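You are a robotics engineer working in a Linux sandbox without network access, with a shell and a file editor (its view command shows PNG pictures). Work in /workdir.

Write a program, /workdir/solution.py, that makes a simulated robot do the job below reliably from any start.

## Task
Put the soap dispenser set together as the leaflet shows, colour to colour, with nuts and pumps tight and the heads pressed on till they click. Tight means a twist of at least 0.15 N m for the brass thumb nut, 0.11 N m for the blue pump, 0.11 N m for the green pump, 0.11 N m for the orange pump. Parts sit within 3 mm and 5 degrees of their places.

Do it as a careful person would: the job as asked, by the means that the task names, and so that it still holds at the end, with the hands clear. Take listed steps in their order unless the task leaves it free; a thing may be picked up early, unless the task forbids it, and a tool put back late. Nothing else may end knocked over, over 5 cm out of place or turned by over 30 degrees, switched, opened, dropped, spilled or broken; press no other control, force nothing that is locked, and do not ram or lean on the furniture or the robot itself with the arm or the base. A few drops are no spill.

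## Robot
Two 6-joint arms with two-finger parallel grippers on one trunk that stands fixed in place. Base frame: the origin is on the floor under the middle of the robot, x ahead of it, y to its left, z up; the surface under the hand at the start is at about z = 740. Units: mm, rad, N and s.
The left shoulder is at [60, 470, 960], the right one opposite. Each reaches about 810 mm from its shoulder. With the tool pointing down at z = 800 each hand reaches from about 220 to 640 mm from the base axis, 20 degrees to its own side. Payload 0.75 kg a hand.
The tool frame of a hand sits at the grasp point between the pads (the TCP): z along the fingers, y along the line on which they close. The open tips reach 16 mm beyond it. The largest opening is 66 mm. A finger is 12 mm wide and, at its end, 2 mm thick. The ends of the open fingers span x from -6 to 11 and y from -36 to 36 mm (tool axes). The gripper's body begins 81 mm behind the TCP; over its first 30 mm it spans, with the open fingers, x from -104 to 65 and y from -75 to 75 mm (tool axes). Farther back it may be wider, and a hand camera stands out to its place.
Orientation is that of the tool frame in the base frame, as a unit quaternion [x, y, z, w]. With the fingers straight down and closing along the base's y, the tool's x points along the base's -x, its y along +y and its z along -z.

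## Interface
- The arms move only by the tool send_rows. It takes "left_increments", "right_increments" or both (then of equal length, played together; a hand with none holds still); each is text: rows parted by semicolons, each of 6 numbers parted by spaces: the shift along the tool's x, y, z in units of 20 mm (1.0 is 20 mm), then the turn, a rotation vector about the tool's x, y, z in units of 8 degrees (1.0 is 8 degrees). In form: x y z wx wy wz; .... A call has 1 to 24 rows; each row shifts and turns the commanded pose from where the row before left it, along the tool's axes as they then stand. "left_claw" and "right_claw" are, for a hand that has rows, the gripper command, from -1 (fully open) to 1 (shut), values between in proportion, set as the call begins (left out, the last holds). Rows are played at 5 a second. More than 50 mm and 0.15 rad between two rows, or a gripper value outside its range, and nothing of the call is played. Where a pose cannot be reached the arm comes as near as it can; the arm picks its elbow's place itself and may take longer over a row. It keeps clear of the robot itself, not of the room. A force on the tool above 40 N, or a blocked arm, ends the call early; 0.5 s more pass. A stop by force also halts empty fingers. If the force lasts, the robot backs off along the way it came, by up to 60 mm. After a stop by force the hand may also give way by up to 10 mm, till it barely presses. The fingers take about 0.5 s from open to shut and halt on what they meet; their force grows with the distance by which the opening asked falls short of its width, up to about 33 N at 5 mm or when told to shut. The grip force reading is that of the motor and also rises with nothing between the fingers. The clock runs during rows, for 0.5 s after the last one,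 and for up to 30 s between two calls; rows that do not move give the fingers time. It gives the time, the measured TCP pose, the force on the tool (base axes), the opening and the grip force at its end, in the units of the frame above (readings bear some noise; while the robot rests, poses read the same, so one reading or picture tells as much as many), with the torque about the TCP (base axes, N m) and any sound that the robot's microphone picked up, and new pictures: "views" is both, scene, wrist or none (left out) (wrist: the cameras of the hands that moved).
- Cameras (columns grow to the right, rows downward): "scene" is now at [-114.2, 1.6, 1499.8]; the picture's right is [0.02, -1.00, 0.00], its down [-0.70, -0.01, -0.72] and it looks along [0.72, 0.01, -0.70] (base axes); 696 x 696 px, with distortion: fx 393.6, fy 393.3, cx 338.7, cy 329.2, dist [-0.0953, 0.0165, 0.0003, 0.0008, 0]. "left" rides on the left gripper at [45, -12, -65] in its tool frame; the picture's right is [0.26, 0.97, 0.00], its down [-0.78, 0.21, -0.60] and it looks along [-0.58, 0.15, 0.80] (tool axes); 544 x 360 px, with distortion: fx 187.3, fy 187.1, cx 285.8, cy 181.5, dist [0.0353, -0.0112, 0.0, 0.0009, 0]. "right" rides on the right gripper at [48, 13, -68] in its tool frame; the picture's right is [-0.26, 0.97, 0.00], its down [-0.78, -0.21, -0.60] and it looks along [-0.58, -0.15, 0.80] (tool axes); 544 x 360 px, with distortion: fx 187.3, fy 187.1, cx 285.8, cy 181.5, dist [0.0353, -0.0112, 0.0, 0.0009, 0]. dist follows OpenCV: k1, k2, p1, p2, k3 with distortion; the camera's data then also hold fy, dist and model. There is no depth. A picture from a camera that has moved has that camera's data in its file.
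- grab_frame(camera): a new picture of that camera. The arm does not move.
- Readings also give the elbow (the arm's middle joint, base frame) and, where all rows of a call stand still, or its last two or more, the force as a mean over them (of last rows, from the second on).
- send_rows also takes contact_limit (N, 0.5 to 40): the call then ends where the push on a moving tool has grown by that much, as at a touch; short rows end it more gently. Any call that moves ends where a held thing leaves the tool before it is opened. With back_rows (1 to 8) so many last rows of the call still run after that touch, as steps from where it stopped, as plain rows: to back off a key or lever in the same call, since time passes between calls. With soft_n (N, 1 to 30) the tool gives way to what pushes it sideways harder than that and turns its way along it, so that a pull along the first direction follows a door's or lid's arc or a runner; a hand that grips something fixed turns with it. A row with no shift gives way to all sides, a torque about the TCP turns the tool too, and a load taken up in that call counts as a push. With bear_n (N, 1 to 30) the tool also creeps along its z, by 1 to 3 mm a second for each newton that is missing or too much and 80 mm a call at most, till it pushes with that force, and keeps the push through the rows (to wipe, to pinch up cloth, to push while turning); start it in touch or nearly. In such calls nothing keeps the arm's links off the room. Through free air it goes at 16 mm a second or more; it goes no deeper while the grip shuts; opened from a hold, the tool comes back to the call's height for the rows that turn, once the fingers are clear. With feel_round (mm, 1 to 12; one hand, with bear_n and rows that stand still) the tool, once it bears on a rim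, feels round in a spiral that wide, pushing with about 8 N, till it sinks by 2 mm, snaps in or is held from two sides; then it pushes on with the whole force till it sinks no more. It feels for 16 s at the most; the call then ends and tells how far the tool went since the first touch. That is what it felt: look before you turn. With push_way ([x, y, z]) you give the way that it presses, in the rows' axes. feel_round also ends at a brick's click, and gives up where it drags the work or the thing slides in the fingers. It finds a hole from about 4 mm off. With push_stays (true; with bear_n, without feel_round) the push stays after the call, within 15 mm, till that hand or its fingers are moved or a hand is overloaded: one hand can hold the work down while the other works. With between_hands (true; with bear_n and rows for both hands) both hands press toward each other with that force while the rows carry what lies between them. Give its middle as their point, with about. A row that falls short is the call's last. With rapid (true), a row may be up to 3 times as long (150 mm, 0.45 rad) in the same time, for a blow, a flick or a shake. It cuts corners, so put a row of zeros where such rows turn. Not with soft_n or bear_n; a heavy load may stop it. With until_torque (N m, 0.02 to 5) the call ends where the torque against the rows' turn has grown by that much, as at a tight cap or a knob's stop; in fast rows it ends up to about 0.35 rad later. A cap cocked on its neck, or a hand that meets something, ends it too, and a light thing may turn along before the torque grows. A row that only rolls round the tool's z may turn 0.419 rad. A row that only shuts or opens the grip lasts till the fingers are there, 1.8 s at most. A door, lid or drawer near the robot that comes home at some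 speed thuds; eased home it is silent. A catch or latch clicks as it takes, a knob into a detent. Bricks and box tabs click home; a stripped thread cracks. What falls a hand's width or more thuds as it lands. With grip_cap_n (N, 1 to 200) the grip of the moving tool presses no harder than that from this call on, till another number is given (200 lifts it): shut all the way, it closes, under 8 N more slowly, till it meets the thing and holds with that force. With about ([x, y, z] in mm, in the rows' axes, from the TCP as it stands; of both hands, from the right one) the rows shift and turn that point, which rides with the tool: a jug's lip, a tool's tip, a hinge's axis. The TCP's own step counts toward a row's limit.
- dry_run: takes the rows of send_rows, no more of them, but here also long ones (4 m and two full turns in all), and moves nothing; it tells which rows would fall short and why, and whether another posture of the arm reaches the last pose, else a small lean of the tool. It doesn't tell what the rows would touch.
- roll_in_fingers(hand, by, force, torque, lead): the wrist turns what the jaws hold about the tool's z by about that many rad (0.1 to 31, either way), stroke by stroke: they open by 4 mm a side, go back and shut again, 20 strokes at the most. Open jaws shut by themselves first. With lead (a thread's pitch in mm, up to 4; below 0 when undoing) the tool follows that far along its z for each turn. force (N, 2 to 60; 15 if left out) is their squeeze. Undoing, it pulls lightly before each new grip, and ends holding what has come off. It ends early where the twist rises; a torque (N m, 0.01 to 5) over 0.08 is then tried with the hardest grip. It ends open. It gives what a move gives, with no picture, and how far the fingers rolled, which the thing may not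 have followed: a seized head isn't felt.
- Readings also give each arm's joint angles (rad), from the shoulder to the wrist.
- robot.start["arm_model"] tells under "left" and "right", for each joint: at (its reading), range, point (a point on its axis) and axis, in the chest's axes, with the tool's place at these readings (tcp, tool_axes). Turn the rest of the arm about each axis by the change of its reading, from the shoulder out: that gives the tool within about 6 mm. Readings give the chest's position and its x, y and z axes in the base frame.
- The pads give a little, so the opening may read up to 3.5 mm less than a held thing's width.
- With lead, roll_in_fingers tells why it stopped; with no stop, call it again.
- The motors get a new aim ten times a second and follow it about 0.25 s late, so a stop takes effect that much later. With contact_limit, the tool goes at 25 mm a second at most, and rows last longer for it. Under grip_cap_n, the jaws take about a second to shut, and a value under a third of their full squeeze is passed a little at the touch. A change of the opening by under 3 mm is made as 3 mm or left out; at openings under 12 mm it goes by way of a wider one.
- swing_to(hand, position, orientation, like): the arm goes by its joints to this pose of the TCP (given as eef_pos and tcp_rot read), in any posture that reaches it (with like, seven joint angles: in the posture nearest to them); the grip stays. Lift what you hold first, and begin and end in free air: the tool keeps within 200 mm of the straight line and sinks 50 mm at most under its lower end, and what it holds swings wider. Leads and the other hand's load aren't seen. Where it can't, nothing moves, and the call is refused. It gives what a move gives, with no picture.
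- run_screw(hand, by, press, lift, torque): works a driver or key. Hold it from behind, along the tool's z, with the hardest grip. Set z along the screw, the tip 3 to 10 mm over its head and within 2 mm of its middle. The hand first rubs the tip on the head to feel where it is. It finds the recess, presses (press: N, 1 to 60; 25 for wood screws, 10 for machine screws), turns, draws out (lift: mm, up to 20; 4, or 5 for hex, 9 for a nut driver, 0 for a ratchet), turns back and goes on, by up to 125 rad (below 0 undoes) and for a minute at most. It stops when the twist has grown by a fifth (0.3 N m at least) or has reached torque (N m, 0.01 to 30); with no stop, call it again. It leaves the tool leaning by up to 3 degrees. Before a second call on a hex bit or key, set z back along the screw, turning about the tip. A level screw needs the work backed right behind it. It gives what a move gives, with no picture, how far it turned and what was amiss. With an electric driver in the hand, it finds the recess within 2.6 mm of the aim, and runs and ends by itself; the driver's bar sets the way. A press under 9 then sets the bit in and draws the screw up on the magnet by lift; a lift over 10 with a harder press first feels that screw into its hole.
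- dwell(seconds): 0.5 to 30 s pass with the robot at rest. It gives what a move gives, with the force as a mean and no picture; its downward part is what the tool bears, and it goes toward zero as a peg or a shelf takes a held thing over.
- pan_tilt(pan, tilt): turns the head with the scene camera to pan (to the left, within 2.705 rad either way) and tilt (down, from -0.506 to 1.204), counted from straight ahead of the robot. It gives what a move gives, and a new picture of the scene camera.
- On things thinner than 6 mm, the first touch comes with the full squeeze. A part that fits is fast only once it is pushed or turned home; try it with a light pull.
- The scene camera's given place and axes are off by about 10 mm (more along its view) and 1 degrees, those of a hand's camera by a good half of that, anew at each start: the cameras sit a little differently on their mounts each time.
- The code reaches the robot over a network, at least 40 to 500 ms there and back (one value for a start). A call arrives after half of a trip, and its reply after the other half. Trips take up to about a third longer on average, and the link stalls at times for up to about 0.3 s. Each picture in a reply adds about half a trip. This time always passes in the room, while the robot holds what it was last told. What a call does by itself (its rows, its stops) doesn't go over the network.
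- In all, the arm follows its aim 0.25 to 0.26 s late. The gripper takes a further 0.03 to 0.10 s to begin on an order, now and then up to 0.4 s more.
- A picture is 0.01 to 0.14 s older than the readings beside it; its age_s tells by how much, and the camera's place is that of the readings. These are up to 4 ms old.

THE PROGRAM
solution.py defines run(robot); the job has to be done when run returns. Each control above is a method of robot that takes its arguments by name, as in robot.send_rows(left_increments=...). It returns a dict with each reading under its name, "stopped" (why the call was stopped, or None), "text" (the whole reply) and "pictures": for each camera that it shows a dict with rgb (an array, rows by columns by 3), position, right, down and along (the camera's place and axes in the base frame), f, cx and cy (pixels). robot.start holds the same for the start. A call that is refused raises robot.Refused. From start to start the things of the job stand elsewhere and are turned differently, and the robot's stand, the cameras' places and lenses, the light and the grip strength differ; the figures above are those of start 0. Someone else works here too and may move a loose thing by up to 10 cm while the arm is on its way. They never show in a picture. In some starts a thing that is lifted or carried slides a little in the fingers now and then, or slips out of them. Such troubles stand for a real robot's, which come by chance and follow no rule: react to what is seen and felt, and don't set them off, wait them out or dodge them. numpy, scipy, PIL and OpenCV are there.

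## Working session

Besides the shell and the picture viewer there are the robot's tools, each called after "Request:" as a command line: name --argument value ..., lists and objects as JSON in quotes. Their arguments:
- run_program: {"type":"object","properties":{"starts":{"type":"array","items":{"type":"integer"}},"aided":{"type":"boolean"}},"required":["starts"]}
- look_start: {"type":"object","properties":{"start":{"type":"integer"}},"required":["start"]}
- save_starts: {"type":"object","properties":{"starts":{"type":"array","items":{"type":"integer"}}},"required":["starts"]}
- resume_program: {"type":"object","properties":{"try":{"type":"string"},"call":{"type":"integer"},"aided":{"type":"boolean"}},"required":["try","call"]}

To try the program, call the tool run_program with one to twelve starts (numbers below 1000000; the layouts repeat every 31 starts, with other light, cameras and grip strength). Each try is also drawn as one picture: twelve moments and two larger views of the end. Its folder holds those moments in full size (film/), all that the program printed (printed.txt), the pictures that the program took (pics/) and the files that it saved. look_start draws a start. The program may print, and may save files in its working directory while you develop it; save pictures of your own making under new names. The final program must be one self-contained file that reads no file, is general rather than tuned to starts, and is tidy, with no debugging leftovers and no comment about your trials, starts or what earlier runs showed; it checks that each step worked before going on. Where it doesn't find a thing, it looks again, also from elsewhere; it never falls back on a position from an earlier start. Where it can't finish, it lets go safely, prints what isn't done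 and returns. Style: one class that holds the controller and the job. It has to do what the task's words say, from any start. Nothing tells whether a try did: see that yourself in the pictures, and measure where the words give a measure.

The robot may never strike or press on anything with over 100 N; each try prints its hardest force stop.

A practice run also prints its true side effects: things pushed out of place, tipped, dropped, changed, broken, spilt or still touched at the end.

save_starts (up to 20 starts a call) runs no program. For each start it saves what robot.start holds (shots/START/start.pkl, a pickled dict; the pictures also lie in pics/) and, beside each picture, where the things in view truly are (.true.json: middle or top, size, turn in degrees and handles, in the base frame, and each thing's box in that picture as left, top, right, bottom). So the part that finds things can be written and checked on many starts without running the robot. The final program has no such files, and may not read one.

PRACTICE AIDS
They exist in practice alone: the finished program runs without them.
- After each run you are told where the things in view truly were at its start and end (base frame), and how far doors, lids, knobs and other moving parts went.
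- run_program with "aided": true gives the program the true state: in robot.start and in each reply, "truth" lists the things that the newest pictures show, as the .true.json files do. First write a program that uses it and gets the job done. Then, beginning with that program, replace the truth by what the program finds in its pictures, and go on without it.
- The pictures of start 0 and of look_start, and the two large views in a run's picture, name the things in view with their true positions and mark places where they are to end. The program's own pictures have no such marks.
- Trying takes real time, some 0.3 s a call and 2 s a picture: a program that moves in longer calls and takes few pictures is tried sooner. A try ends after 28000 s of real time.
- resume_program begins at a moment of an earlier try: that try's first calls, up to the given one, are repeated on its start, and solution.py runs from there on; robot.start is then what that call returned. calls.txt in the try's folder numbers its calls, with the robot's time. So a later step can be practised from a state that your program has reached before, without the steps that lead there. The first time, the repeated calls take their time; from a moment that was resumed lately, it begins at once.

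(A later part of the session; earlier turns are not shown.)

View /workdir/v/m.png

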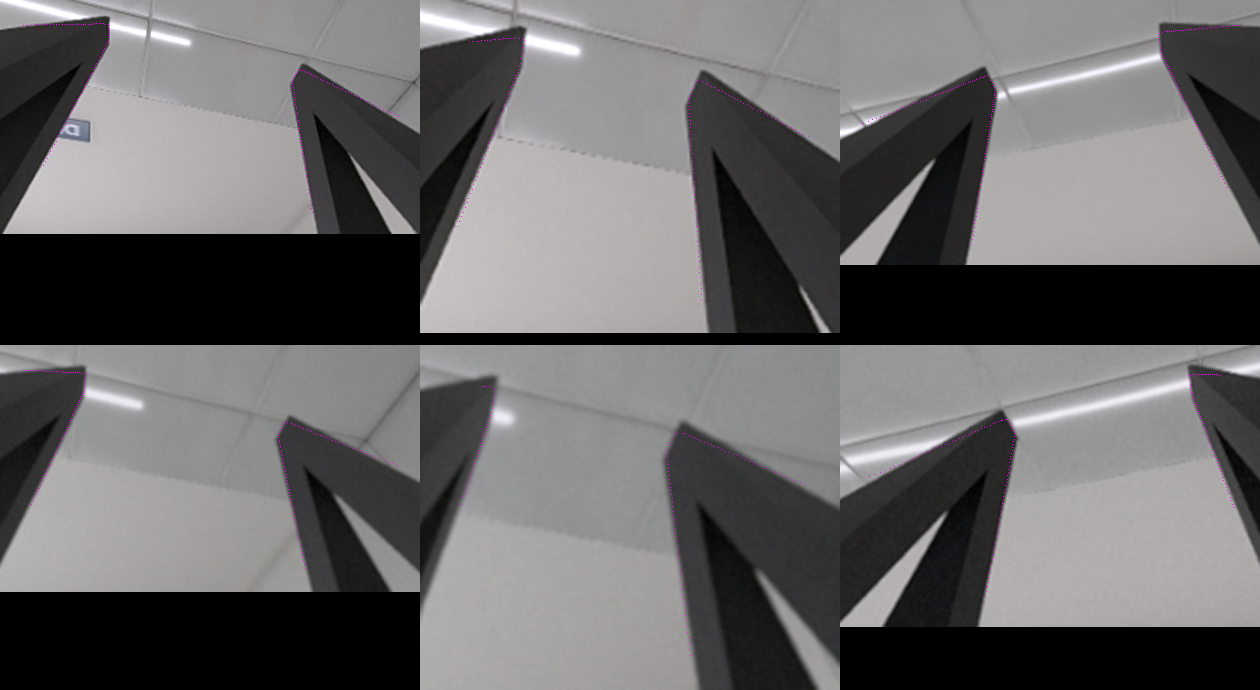

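```bash
cd /workdir && ls -la . src dev && cat src/a_geom.py
```

```text
.:
total 60
drwxr-xr-x  9 agent agent 4096 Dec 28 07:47 .
drwxr-xr-x 22 root  root  4096 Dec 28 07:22 ..
-rw-r--r--  1 agent agent  246 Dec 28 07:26 crop.py
drwxr-xr-x  2 agent agent 4096 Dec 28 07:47 dev
-rwxr-xr-x  1 agent agent   68 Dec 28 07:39 mk.sh
drwxr-xr-x  2 agent agent 4096 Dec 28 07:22 pics
drwxr-xr-x 11 agent agent 4096 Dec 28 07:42 runs
drwxr-xr-x 33 agent agent 4096 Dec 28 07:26 shots
-rw-r--r--  1 agent agent 9871 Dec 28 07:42 solution.py
drwxr-xr-x  2 agent agent 4096 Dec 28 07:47 src
drwxr-xr-x  3 agent agent 4096 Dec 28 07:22 start0
drwxr-xr-x  2 agent agent 4096 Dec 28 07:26 v

dev:
total 92
drwxr-xr-x 2 agent agent 4096 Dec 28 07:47 .
drwxr-xr-x 9 agent agent 4096 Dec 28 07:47 ..
-rw-r--r-- 1 agent agent 4288 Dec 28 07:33 ba.py
-rw-r--r-- 1 agent agent  546 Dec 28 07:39 cal.py
-rw-r--r-- 1 agent agent 4754 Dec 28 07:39 ctl.py
-rw-r--r-- 1 agent agent 1187 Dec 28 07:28 e1.py
-rw-r--r-- 1 agent agent 1072 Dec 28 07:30 e2.py
-rw-r--r-- 1 agent agent  572 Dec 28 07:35 e3.py
-rw-r--r-- 1 agent agent  950 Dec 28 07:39 e4.py
-rw-r--r-- 1 agent agent 1736 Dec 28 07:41 e5.py
-rw-r--r-- 1 agent agent 2038 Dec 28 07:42 e6.py
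-rw-r--r-- 1 agent agent  960 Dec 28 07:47 f1.py
-rw-r--r-- 1 agent agent 1212 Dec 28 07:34 fitk.py
-rw-r--r-- 1 agent agent 2798 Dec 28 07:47 fitshape.py
-rw-r--r-- 1 agent agent  834 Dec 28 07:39 getcal.py
-rw-r--r-- 1 agent agent 2533 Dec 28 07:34 kin.py
-rw-r--r-- 1 agent agent 1013 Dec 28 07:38 ortho.py
-rw-r--r-- 1 agent agent 1412 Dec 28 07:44 show.py
-rw-r--r-- 1 agent agent 2254 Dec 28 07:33 vis.py
-rw-r--r-- 1 agent agent 4306 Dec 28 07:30 xlib.py

src:
total 32
drwxr-xr-x 2 agent agent 4096 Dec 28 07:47 .
drwxr-xr-x 9 agent agent 4096 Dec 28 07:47 ..
-rw-r--r-- 1 agent agent 9222 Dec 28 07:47 a_geom.py
-rw-r--r-- 1 agent agent 9493 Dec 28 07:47 c_vision.py
"""Puts the soap dispenser set together with two arms.

The hands first calibrate their joints and cameras on the stand and survey the
table. Every part is then found again from close by, gripped, measured in the
fingers and fitted, in the leaflet's order: bottles, neck bar, nuts, pumps and
heads. Each step is checked by sight or touch before the next one begins.

Lengths are in mm, angles in rad unless a name says degrees. A pose is a 4 x 4
matrix in the base frame.
"""
from functools import lru_cache
from types import SimpleNamespace as Record

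import cv2
import numpy as np
from scipy.ndimage import map_coordinates
from scipy.optimize import least_squares
from scipy.spatial import ConvexHull
from scipy.spatial.transform import Rotation

# ---------------------------------------------------------------- geometry

UP = np.array([0.0, 0.0, 1.0])


def rot_x(a):
    c, s = np.cos(a), np.sin(a)
    return np.array([[1, 0, 0], [0, c, -s], [0, s, c]])


def rot_y(a):
    c, s = np.cos(a), np.sin(a)
    return np.array([[c, 0, s], [0, 1, 0], [-s, 0, c]])


def rot_z(a):
    c, s = np.cos(a), np.sin(a)
    return np.array([[c, -s, 0], [s, c, 0], [0, 0, 1]])


def pose(rotation=None, position=(0, 0, 0)):
    T = np.eye(4)
    if rotation is not None:
        T[:3, :3] = rotation
    T[:3, 3] = position
    return T


def inverse(T):
    return pose(T[:3, :3].T, -T[:3, :3].T @ T[:3, 3])


def apply(T, points):
    return np.asarray(points, float) @ T[:3, :3].T + T[:3, 3]


def shifted(T, by):
    return pose(T[:3, :3], T[:3, 3] + by)


def to_pose(v):
    """The pose of a shift and a rotation vector."""
    return pose(cv2.Rodrigues(np.array(v[3:6], float))[0], v[:3])


def to_vector(T):
    return np.r_[T[:3, 3], Rotation.from_matrix(T[:3, :3]).as_rotvec()]


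def nudged(T, v):
    """T shifted and turned about its own origin, both in base axes."""
    return pose(to_pose(v)[:3, :3] @ T[:3, :3], T[:3, 3] + v[:3])


def turned_about(T, point, angle):
    """T turned about the vertical through a point."""
    return pose(rot_z(angle), point - rot_z(angle) @ point) @ T


def between(A, B, share):
    turn = to_vector(inverse(A) @ B)[3:] * share
    return pose(A[:3, :3] @ to_pose(np.r_[0, 0, 0, turn])[:3, :3],
                A[:3, 3] + share * (B[:3, 3] - A[:3, 3]))


def unit(v):
    return v / (np.linalg.norm(v, axis=-1, keepdims=True) + 1e-12)


def wrap(angle, period=2 * np.pi):
    return (angle + period / 2) % period - period / 2


def heading(T):
    return np.arctan2(T[1, 0], T[0, 0])


def lean(T):
    """Degrees between a pose's z axis and the vertical."""
    return np.degrees(np.arccos(np.clip(T[2, 2], -1, 1)))


def tool_axes(azimuth, tilt, roll=0.0):
    """A tool that points down, tilted toward an azimuth and rolled about its z."""
    return rot_z(azimuth) @ rot_y(np.pi - tilt) @ rot_z(roll)


# -------------------------------------------------------------- kinematics

HANDS = ("left", "right")
OTHER = {"left": "right", "right": "left"}
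MIRROR = {"left": -1.0, "right": 1.0}
SHOULDER = {"left": np.array([60.0, 470, 960]), "right": np.array([60.0, -470, 960])}
UPPER_ARM = np.array([60.0, 0, 300])
FOREARM, HAND_LENGTH = 300.0, 199.7
JOINT_LOW = np.array([-3.0, -1.7, 0.36, -2.95, -1.75, -2.97])
JOINT_HIGH = np.array([3.0, 1.17, 2.75, 2.95, 2.1, 2.97])


def links(hand, q):
    """Axes of the arm's links, with the elbow's and the wrist's place."""
    s = MIRROR[hand]
    waist = rot_z(s * q[0])
    upper = waist @ rot_y(q[1])
    fore = upper @ rot_y(q[2])
    rolled = fore @ rot_z(s * q[3])
    bent = rolled @ rot_y(q[4])
    elbow = SHOULDER[hand] + upper @ UPPER_ARM
    return (upper, fore, rolled, bent, bent @ rot_z(s * q[5])), elbow, elbow + FOREARM * fore[:, 2]


def forward(hand, q):
    axes, _, wrist = links(hand, q)
    return pose(axes[4], wrist + HAND_LENGTH * axes[4][:, 2])


def joint_lines(hand, q):
    """A point on each joint's axis, and its direction."""
    (upper, fore, rolled, bent, _), elbow, wrist = links(hand, q)
    s = MIRROR[hand]
    return (np.array([SHOULDER[hand], SHOULDER[hand], elbow, wrist, wrist, wrist]),
            np.array([s * UP, upper[:, 1], upper[:, 1], s * fore[:, 2], rolled[:, 1], s * bent[:, 2]]))


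def jacobian(hand, q, point):
    places, axes = joint_lines(hand, q)
    return np.vstack([np.cross(axes, point - places).T, axes.T])


def gravity_torque(hand, q):
    """N m that the arm's own weight puts on each joint."""
    (upper, fore, _, bent, tool), elbow, wrist = links(hand, q)
    places, axes = joint_lines(hand, q)
    torque = np.zeros(6)
    for joints, mass, centre in ((2, 0.79, SHOULDER[hand] + upper @ [21, 0, 206]),
                                 (3, 0.32, elbow + 106 * fore[:, 2]),
                                 (4, 0.41, elbow + 251 * fore[:, 2]),
                                 (5, 0.12, wrist + 47 * bent[:, 2]),
                                 (6, 0.60, wrist + tool @ [-22, 0, 120])):
        arm = centre - places[:joints]
        torque[:joints] += 0.00981 * mass * (axes[:joints, 1] * arm[:, 0] - axes[:joints, 0] * arm[:, 1])
    return torque


def postures(hand, poses):
    """Joint angles for many tool poses, shaped (pose, wrist flip, joint); NaN where out of reach."""
    s, upper = MIRROR[hand], np.linalg.norm(UPPER_ARM)
    R = poses[:, :3, :3]
    wrist = poses[:, :3, 3] - HAND_LENGTH * R[:, :, 2] - SHOULDER[hand]
    azimuth = np.arctan2(wrist[:, 1], wrist[:, 0])
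    cosine = ((wrist ** 2).sum(1) - upper ** 2 - FOREARM ** 2) / (2 * upper * FOREARM)
    bend = np.arccos(np.clip(cosine, -1, 1))
    pitch = (np.arctan2(np.hypot(wrist[:, 0], wrist[:, 1]), wrist[:, 2])
             - np.arctan2(FOREARM * np.sin(bend), upper + FOREARM * np.cos(bend)))
    kink = np.arctan2(UPPER_ARM[0], UPPER_ARM[2])
    ca, sa, cp, sp = np.cos(azimuth), np.sin(azimuth), np.cos(pitch + bend), np.sin(pitch + bend)
    M = np.array([[ca * cp, sa * cp, -sp], [-sa, ca, 0 * sa], [ca * sp, sa * sp, cp]]).transpose(2, 0, 1) @ R
    q = np.stack([np.stack([s * azimuth, pitch - kink, bend + kink,
                            s * np.arctan2(f * M[:, 1, 2], f * M[:, 0, 2]),
                            f * np.arccos(np.clip(M[:, 2, 2], -1, 1)),
                            s * np.arctan2(f * M[:, 2, 1], -f * M[:, 2, 0])], 1) for f in (1, -1)], 1)
    q[((q < JOINT_LOW) | (q > JOINT_HIGH)).any(2)] = np.nan
    return q


# ------------------------------------------------------------ convex pieces

def convex(points, colour):
    """A convex piece: corners, face planes, and edges with the faces on either side."""
    points = np.asarray(points, float)
    hull = ConvexHull(points)
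    face, k = np.nonzero(hull.neighbors > np.arange(len(hull.neighbors))[:, None])
    near, far = hull.equations[face], hull.equations[hull.neighbors[face, k]]
    sharp = (near[:, :3] * far[:, :3]).sum(1) < 0.99999
    corners = points[hull.vertices]
    centre = (corners.min(0) + corners.max(0)) / 2
    return Record(corners=corners, colour=colour, planes=np.unique(hull.equations.round(5), axis=0),
                  start=points[hull.simplices[face, (k + 1) % 3]][sharp],
                  end=points[hull.simplices[face, (k + 2) % 3]][sharp],
                  near=near[sharp], far=far[sharp], centre=centre,
                  radius=np.linalg.norm(corners - centre, axis=1).max())


def box(x, y, z, colour):
    return convex([(a, b, c) for a in x for b in y for c in z], colour)


def ring(rx, ry, z, centre=(0, 0), sides=24):
    a = np.arange(sides) * 2 * np.pi / sides
    return np.c_[centre[0] + rx * np.cos(a), centre[1] + ry * np.sin(a), np.full(sides, float(z))]


def lathe(profile, colour, centre=(0, 0), sides=24):
    """A piece about the z axis from rows of (z, radius) or (z, x radius, y radius)."""
    grow = 2 / (1 + np.cos(np.pi / sides))
    return convex(np.vstack([ring(grow * row[1], grow * row[-1], row[0], centre, sides)
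                             for row in profile]), colour)


def along_edges(start, end, spacing):
    """Points along line segments, with the number of the segment that each lies on."""
    length = np.linalg.norm(end - start, axis=1)
    reach = np.r_[0, np.cumsum(length)]
    at = np.arange(spacing / 2, reach[-1], spacing)
    index = np.searchsorted(reach, at) - 1
    share = (at - reach[index]) / length[index]
    return start[index] + share[:, None] * (end - start)[index], index


def distance_to(piece, points):
    """How far points lie outside a piece; a little short off its corners."""
    return (points @ piece.planes[:, :3].T + piece.planes[:, 3]).max(-1)


def pierces(piece, eye, points, limit=1.0, margin=0.0):
    """Which rays from the eye to the points meet the piece before that share of their length."""
    rays = points - eye
    hit = np.zeros(len(points), bool)
    near = np.linalg.norm(np.cross(unit(rays), piece.centre - eye), axis=1) < piece.radius + abs(margin)
    if near.any():
        slope = rays[near] @ piece.planes[:, :3].T + 1e-12
        t = (margin - piece.planes[:, :3] @ eye - piece.planes[:, 3]) / slope
        enter, leave = np.where(slope < 0, t, 0).max(1), np.where(slope > 0, t, np.inf).min(1)
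        hit[near] = (enter < leave) & (enter < limit)
    return hit
```

```bash
cd /workdir && cat src/c_vision.py && cat dev/f1.py && cat dev/fitshape.py && cat dev/show.py && cat mk.sh
```

```text
# ----------------------------------------------------------------- pictures

CHROMA = {"blue": (-0.75, -0.25, 1.0), "green": (-0.7, 1.0, -0.3), "orange": (1.0, -0.6, -0.4),
          "brass": (0.4, 0.6, -1.0), "wood": (1.0, 0.0, -1.0), "white": (0.33, 0.33, 0.33),
          "metal": (0.33, 0.33, 0.33), "dark": (-0.33, -0.33, -0.33)}
HUES = {"blue": (200, 240, 0.45), "green": (105, 165, 0.33), "orange": (8, 29, 0.62),
        "brass": (36, 56, 0.55), "wood": (22, 42, 0.25)}


def new_view(picture, T):
    """A picture with its lens and pose; colours are scaled so that the table is grey 128."""
    rgb = picture["rgb"].astype(np.float32)
    pixels = rgb[::3, ::3].reshape(-1, 3)
    light = pixels.mean(1)
    pixels = pixels[light > 0.7 * np.percentile(light, 85)]
    return Record(rgb=rgb * (128 / np.median(pixels, 0)), T=T, lens=np.array(picture["dist"], float),
                  K=np.array([[picture["f"], 0, picture["cx"]], [0, picture["fy"], picture["cy"]], [0, 0, 1]]),
                  hidden=np.zeros(rgb.shape[:2], np.uint8), layers={})


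def layer(view, colour):
    """A picture that is high inside things of a colour."""
    if colour not in view.layers:
        view.layers[colour] = view.rgb @ np.array(CHROMA[colour], np.float32)
    return view.layers[colour]


def colour_mask(view, colour):
    if ("mask", colour) not in view.layers:
        if "hsv" not in view.layers:
            view.layers["hsv"] = cv2.cvtColor(cv2.GaussianBlur(view.rgb, (0, 0), 0.6), cv2.COLOR_RGB2HSV)
        hue, saturation, value = cv2.split(view.layers["hsv"])
        low, high, vivid = HUES[colour]
        view.layers["mask", colour] = ((hue > low) & (hue < high) & (saturation > vivid)
                                       & (saturation * value > 20)).astype(np.uint8)
    return view.layers["mask", colour]


def project(view, points, T=None):
    """Pixels of points that are given in the frame T (the base frame if left out)."""
    seen = apply(inverse(view.T) if T is None else inverse(view.T) @ T, points)
    return to_pixels(view, seen)


def to_pixels(view, seen):
    depth = np.maximum(seen[..., 2], 1e-2)
    x, y = seen[..., 0] / depth, seen[..., 1] / depth
    k1, k2, p1, p2 = view.lens[:4]
    r = np.minimum(x * x + y * y, 3.6)
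    gain = 1 + k1 * r + k2 * r * r + p1 * 2 * np.clip(y, -2, 2) + p2 * 2 * np.clip(x, -2, 2)
    return np.stack([view.K[0, 0] * (x * gain + p2 * r) + view.K[0, 2],
                     view.K[1, 1] * (y * gain + p1 * r) + view.K[1, 2]], -1).clip(-9000, 9000)


def on_level(view, pixel, height):
    """Where the ray through a pixel meets a level plane; None if it looks above it."""
    x, y = cv2.undistortPoints(np.array([[pixel]], float), view.K, view.lens)[0, 0]
    ray = view.T[:3, :3] @ [x, y, 1]
    scale = (height - view.T[2, 3]) / ray[2]
    return view.T[:3, 3] + scale * ray if scale > 0 else None


def sample(image, pixels, order=1):
    return map_coordinates(image, [pixels[..., 1], pixels[..., 0]], order=order, mode="nearest")


def in_sight(view, pixels, border=3):
    height, width = view.hidden.shape
    return ((pixels > border).all(-1) & (pixels < [width - 1 - border, height - 1 - border]).all(-1)
            & (sample(view.hidden, pixels, 0) == 0))


def paint(image, view, pieces, T, value=1, origin=(0, 0)):
    """Fills the outlines of pieces into an image whose corner lies at a pixel of the view."""
    relative = inverse(view.T) @ T
    for piece in pieces:
        points = piece.corners
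        if piece.radius > 25:
            points = np.vstack([points, along_edges(piece.start, piece.end, 4.0)[0]])
        seen = apply(relative, points)
        seen = seen[seen[:, 2] > 3]
        if len(seen) > 2:
            outline = cv2.convexHull(((to_pixels(view, seen) - origin) * 16).astype(np.int32))
            cv2.fillConvexPoly(image, outline, value, shift=4)
    return image


def unobstructed(view, points, blockers, margin=1.0):
    """Which points of the base frame the camera sees past these things."""
    free = np.ones(len(points), bool)
    for thing in blockers:
        back = inverse(thing.T)
        eye, local = apply(back, view.T[:3, 3]), apply(back, points)
        for piece in thing.shape.pieces:
            free &= ~pierces(piece, eye, local, 0.995, margin)
    return free


def outline(view, shape, T, blockers=(), spacing=2.5):
    """The visible outline of a shape: points in its frame, their outward normals in the picture, colours."""
    eye = apply(inverse(T), view.T[:3, 3])
    found = []
    for piece in shape.pieces:
        rim = (piece.near[:, :3] @ eye + piece.near[:, 3] > 0) != (piece.far[:, :3] @ eye + piece.far[:, 3] > 0)
        if piece.colour is None or not rim.any():
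            continue
        step = spacing * max(np.linalg.norm(piece.centre - eye), 60) / view.K[0, 0]
        points, edge = along_edges(piece.start[rim], piece.end[rim], step)
        across = unit(np.cross((piece.end - piece.start)[rim][edge], points - eye))
        across *= np.sign((across * (points - piece.centre)).sum(1))[:, None]
        keep = np.ones(len(points), bool)
        for other in shape.pieces:
            if other is not piece:
                alike = other.colour == piece.colour
                keep &= ~pierces(other, eye, points, 9.0 if alike else 0.998, 0.3)
        found.append((points[keep], (piece.end - piece.start)[rim][edge][keep], across[keep],
                      np.full(keep.sum(), piece.colour, object)))
    for x, y, z, radius in shape.holes if eye[2] > 0 else ():
        across = ring(1, 1, 0, sides=int(8 + 1.5 * radius))
        found.append(((x, y, z) + radius * across, np.cross(UP, across), across, np.full(len(across), "metal", object)))
    points, tangents, across, colours = (np.concatenate(part) for part in zip(*found))
    pixels = project(view, points, T)
    normals = unit((project(view, points + 0.2 * unit(tangents), T) - pixels) @ [[0, 1], [-1, 0]])
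    normals *= np.sign((normals * (project(view, points + 0.2 * across, T) - pixels)).sum(1))[:, None]
    keep = in_sight(view, pixels) & (apply(inverse(view.T) @ T, points)[:, 2] > 10)
    keep[keep] = unobstructed(view, apply(T, points[keep]), blockers)
    return points[keep], pixels[keep], normals[keep], colours[keep]


def match_edges(view, shape, T, reach, blockers=()):
    """Pairs the outline with the nearest fitting edges of the picture, up to reach pixels away."""
    points, pixels, normals, colours = outline(view, shape, T, blockers)
    steps = np.arange(-reach - 1.5, reach + 1.6, 0.5)
    lines = pixels[:, None] + steps[:, None] * normals[:, None]
    sideways = (normals @ [[0, 1], [-1, 0]])[:, None]
    fall = np.zeros((len(points), len(steps) - 4))
    for colour in set(colours):
        mine = colours == colour
        profile = sum(sample(layer(view, colour), lines[mine] + k * sideways[mine]) for k in (-0.8, 0, 0.8)) / 3
        drop = profile[:, :-4] - profile[:, 4:]
        if colour == "dark":
            drop *= profile[:, :-4] > -75
        fall[mine] = np.abs(drop) if colour == "metal" else drop
    steps = steps[2:-2]
    peak = (fall[:, 1:-1] >= fall[:, :-2]) & (fall[:, 1:-1] > fall[:, 2:])
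    best = 1 + np.argmax(peak * fall[:, 1:-1] * (1 - 0.6 * (steps[1:-1] / (reach + 0.5)) ** 2), 1)
    row = np.arange(len(best))
    before, top, after = fall[row, best - 1], fall[row, best], fall[row, best + 1]
    offset = steps[best] + 0.25 * np.clip((before - after) / (before - 2 * top + after - 1e-9), -1, 1)
    edges = pixels + offset[:, None] * normals
    weight = np.clip((top - 5) / 15, 0, 1) * peak[row, best - 1] * in_sight(view, edges)
    return Record(view=view, points=points, normals=normals, edges=edges, weight=weight,
                  offset=offset, colours=colours)


def edge_gaps(match, relative):
    """Weighted pixel gaps between matched edges and the outline at a pose in the camera's frame."""
    pixels = to_pixels(match.view, apply(relative, match.points))
    return match.weight * ((pixels - match.edges) * match.normals).sum(1)


def robust_fit(gaps, guess, mean, spread, tolerance, rounds=3):
    """Gauss-Newton on pixel gaps with a prior; outliers count less. Gives values and their spread."""
    x = np.array(guess, float)
    for _ in range(rounds):
        r = gaps(x)
        J = np.stack([(gaps(x + 1e-3 * step) - r) / 1e-3 for step in np.diag(spread)], 1)
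        w = 1.5 / (1 + (r / tolerance) ** 2) ** 2 / max(tolerance, 0.8) ** 2
        normal = J.T @ (J * w[:, None]) + np.eye(len(x))
        x -= spread * np.linalg.solve(normal, J.T @ (w * r) + (x - mean) / spread)
    return x, spread * np.sqrt(np.diag(np.linalg.inv(normal)))


def fit_shape(views, shape, place, spread, reaches=(6, 4, 3, 2), blockers=()):
    """Fits the pose place(x) of a shape to pictures; x is near zero, within about its spread."""
    spread = np.array(spread, float)
    x = zero = np.zeros(len(spread))
    for reach in reaches:
        matches = [match_edges(view, shape, place(x), reach, blockers) for view in views]
        backs = [inverse(view.T) for view in views]

        def gaps(values):
            T = place(values)
            return np.concatenate([edge_gaps(m, back @ T) for m, back in zip(matches, backs)])

        x, doubt = robust_fit(gaps, x, zero, spread, 0.35 * reach + 0.3)
    hits = np.concatenate([m.weight * (np.abs(m.offset) < 1.2) for m in matches])
    return Record(T=place(x), x=x, doubt=doubt, support=hits.sum(), share=hits.sum() / max(len(hits), 1))


from fitshape import *
V=[(s,v) for s in (2,3) for v in views(load(f'007_start{s}'),'gap') if v.d['gap'][v.h]>30]
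def finger(p,gap):
    zt,xa,xb,yi,yo,xc,xd,yi2,yo2=p
    return [convex([(x,s*(gap/2+y),z) for z,xs,ys in ((zt,(xa,xb),(yi,yo)),(-30,(xc,xd),(yi2,yo2))) for x in xs for y in ys],'dark') for s in (1,-1)]
keys=sorted({(s,v.h) for s,v in V})
for s,v in V:
    v.T=v.d['mount'][v.h]
    g=v.d['gap'][v.h]/2
    paint(v.hidden,v,[box((-40,42),(k*(g-3),k*(g+35)),(-62,-24),None) for k in(1,-1)][:0]+[box((10,38),(k*(g+1),k*(g+28)),(-60,-36),None) for k in (1,-1)]+[box((-30,30),(k*(g),k*(g+28)),(-60,-29),None) for k in (1,-1)],np.eye(4))
def items(x): return [(v,S(*finger(x[:9],v.d['gap'][v.h])),pose(None,-x[9+3*keys.index((s,v.h)):][:3])) for s,v in V]
x,sd=fitparams(items,[16,-1.5,9,0,2,-17,20,3,21]+[0]*12,[2]*9+[.5]*12,(10,8,6,4,3,2,2))
print(x[:9],sd[:9]); print(keys,x[9:].reshape(-1,3))
grid([draw(*it,size=420) for it in items(x)[::2]],3)
import pickle,sys
exec(open('/workdir/src/a_geom.py').read()); exec(open('/workdir/src/c_vision.py').read())
np.set_printoptions(suppress=True,linewidth=170,precision=2)
def load(run): return pickle.load(open('/workdir/runs/'+run+'/log.pkl','rb'))
def views(L,tag):
    out=[]
    for d in L:
        if d['tag']==tag:
            for h,p in d['pictures'].items():
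                if h!='scene': v=new_view(p,p['T']); v.h=h; v.d=d; out.append(v)
    return out
def S(*p,holes=()): return Record(pieces=list(p),holes=holes)
def fitparams(items,x0,spread,reaches=(6,4,3,2,2)):
    """items(x)-> list of (view,shape,T); numeric refit by re-deriving outline"""
    x=np.array(x0,float); spread=np.array(spread,float)
    for reach in reaches:
        ms=[match_edges(v,s,T,reach) for v,s,T in items(x)]
        def gaps(x):
            out=[]
            for m,(v,s,T) in zip(ms,items(x)):
                g=np.zeros(len(m.points))
                for k,pc in enumerate(s.pieces):
                    if not hasattr(m,'own'): m.own=np.argmin([np.abs(distance_to(p,m.points)) for p in s.pieces],0); 
                    sel=m.own==k
                    if not sel.any(): continue
                    # support function of the piece along the normal of the plane through eye and the edge tangent
                    tg=m.normals[sel]@[[0,1],[-1,0]]
                    un=lambda e:np.c_[cv2.undistortPoints(e[:,None],v.K,v.lens)[:,0],np.ones(len(e))]
                    n=unit(np.cross(un(m.edges[sel]),un(m.edges[sel]+tg))); n*=np.sign((n*un(m.edges[sel]+m.normals[sel])).sum(1))[:,None]
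                    c=apply(inverse(v.T)@T,pc.corners); g[sel]=(n@c.T).max(1)/np.linalg.norm(apply(inverse(v.T)@T,m.points[sel]),axis=1)*v.K[0,0]
                out.append(g*m.weight)
            return np.concatenate(out)
        x,sd=robust_fit(gaps,x,np.array(x0,float),spread,.35*reach+.2)
    print('med',np.median(np.abs(gaps(x))).round(2)); return x,sd
def draw(v,s,T,scale=3,pad=15,size=None):
    P,px,n,c=outline(v,s,T,spacing=2); im=(255*(v.rgb[...,::-1].clip(0,255)/255)**.8).astype('uint8')
    if not len(px): return np.zeros((10,10,3),'uint8')
    a=np.maximum(px.min(0)-pad,0).astype(int); b=(px.max(0)+pad).astype(int); im=im[a[1]:b[1],a[0]:b[0]]
    if size: scale=size/max(im.shape[:2])
    im=cv2.resize(im,None,fx=scale,fy=scale,interpolation=cv2.INTER_CUBIC)
    for p in ((px-a+.5)*scale-.5).round().astype(int): cv2.circle(im,tuple(map(int,p)),0,(255,0,255),-1)
    return im
def grid(ims,n,out='/workdir/v/m.png'):
    ims=list(ims); h=max(i.shape[0] for i in ims); w=max(i.shape[1] for i in ims)
    ims=[np.pad(i,((0,h-i.shape[0]),(0,w-i.shape[1]),(0,0))) for i in ims]; ims+=[ims[0]*0]*(-len(ims)%n)
    cv2.imwrite(out,np.vstack([np.hstack(ims[i:i+n]) for i in range(0,len(ims),n)]))
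from vis import *
def load(run): return pickle.load(open('/workdir/runs/'+run+'/log.pkl','rb'))
def pics(L,tag): return [dict(p=p,T=p.get('T',camT(p)),h=c,d=d) for d in L if d['tag']==tag for c,p in d['pictures'].items()]
def recti(v,c,half,res,up=(0,0,1),gam=.7):
    """virtual view centred on c, plane through c facing the camera"""
    z=np.array(c)-v['T'][:3,3]; z/=np.linalg.norm(z); x=np.cross(z,up); x/=np.linalg.norm(x); y=np.cross(z,x)
    hx,hy=(half,half) if np.isscalar(half) else half
    A,B=np.meshgrid(np.arange(-hx,hx,res),np.arange(-hy,hy,res)); uv=proj(v['p'],v['T'],c+A[...,None]*x+B[...,None]*y).astype('f4')
    im=cv2.remap(v['p']['rgb'][...,::-1].copy(),uv[...,0],uv[...,1],cv2.INTER_CUBIC); im=(255*(im/255.)**gam).astype('uint8')
    for k in range(-int(hx//10),int(hx//10)+1): cv2.line(im,(int((k*10+hx)/res),0),(int((k*10+hx)/res),6+6*(k==0)),(0,0,255))
    for k in range(-int(hy//10),int(hy//10)+1): cv2.line(im,(0,int((k*10+hy)/res)),(6+6*(k==0),int((k*10+hy)/res)),(0,0,255))
    cv2.putText(im,'el%d'%np.degrees(np.arcsin(-z[2])),(14,24),0,.4,(0,0,255)); return im
def grid(ims,n,out='/workdir/v/m.png'):
    ims=list(ims); h=max(i.shape[0] for i in ims); w=max(i.shape[1] for i in ims)
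    ims=[np.pad(i,((0,h-i.shape[0]),(0,w-i.shape[1]),(0,0))) for i in ims]; ims+=[ims[0]*0]*(-len(ims)%n)
    cv2.imwrite(out,np.vstack([np.hstack(ims[i:i+n]) for i in range(0,len(ims),n)]))
#!/bin/bash
cat dev/kin.py dev/cal.py dev/ctl.py "$@" > solution.py
```

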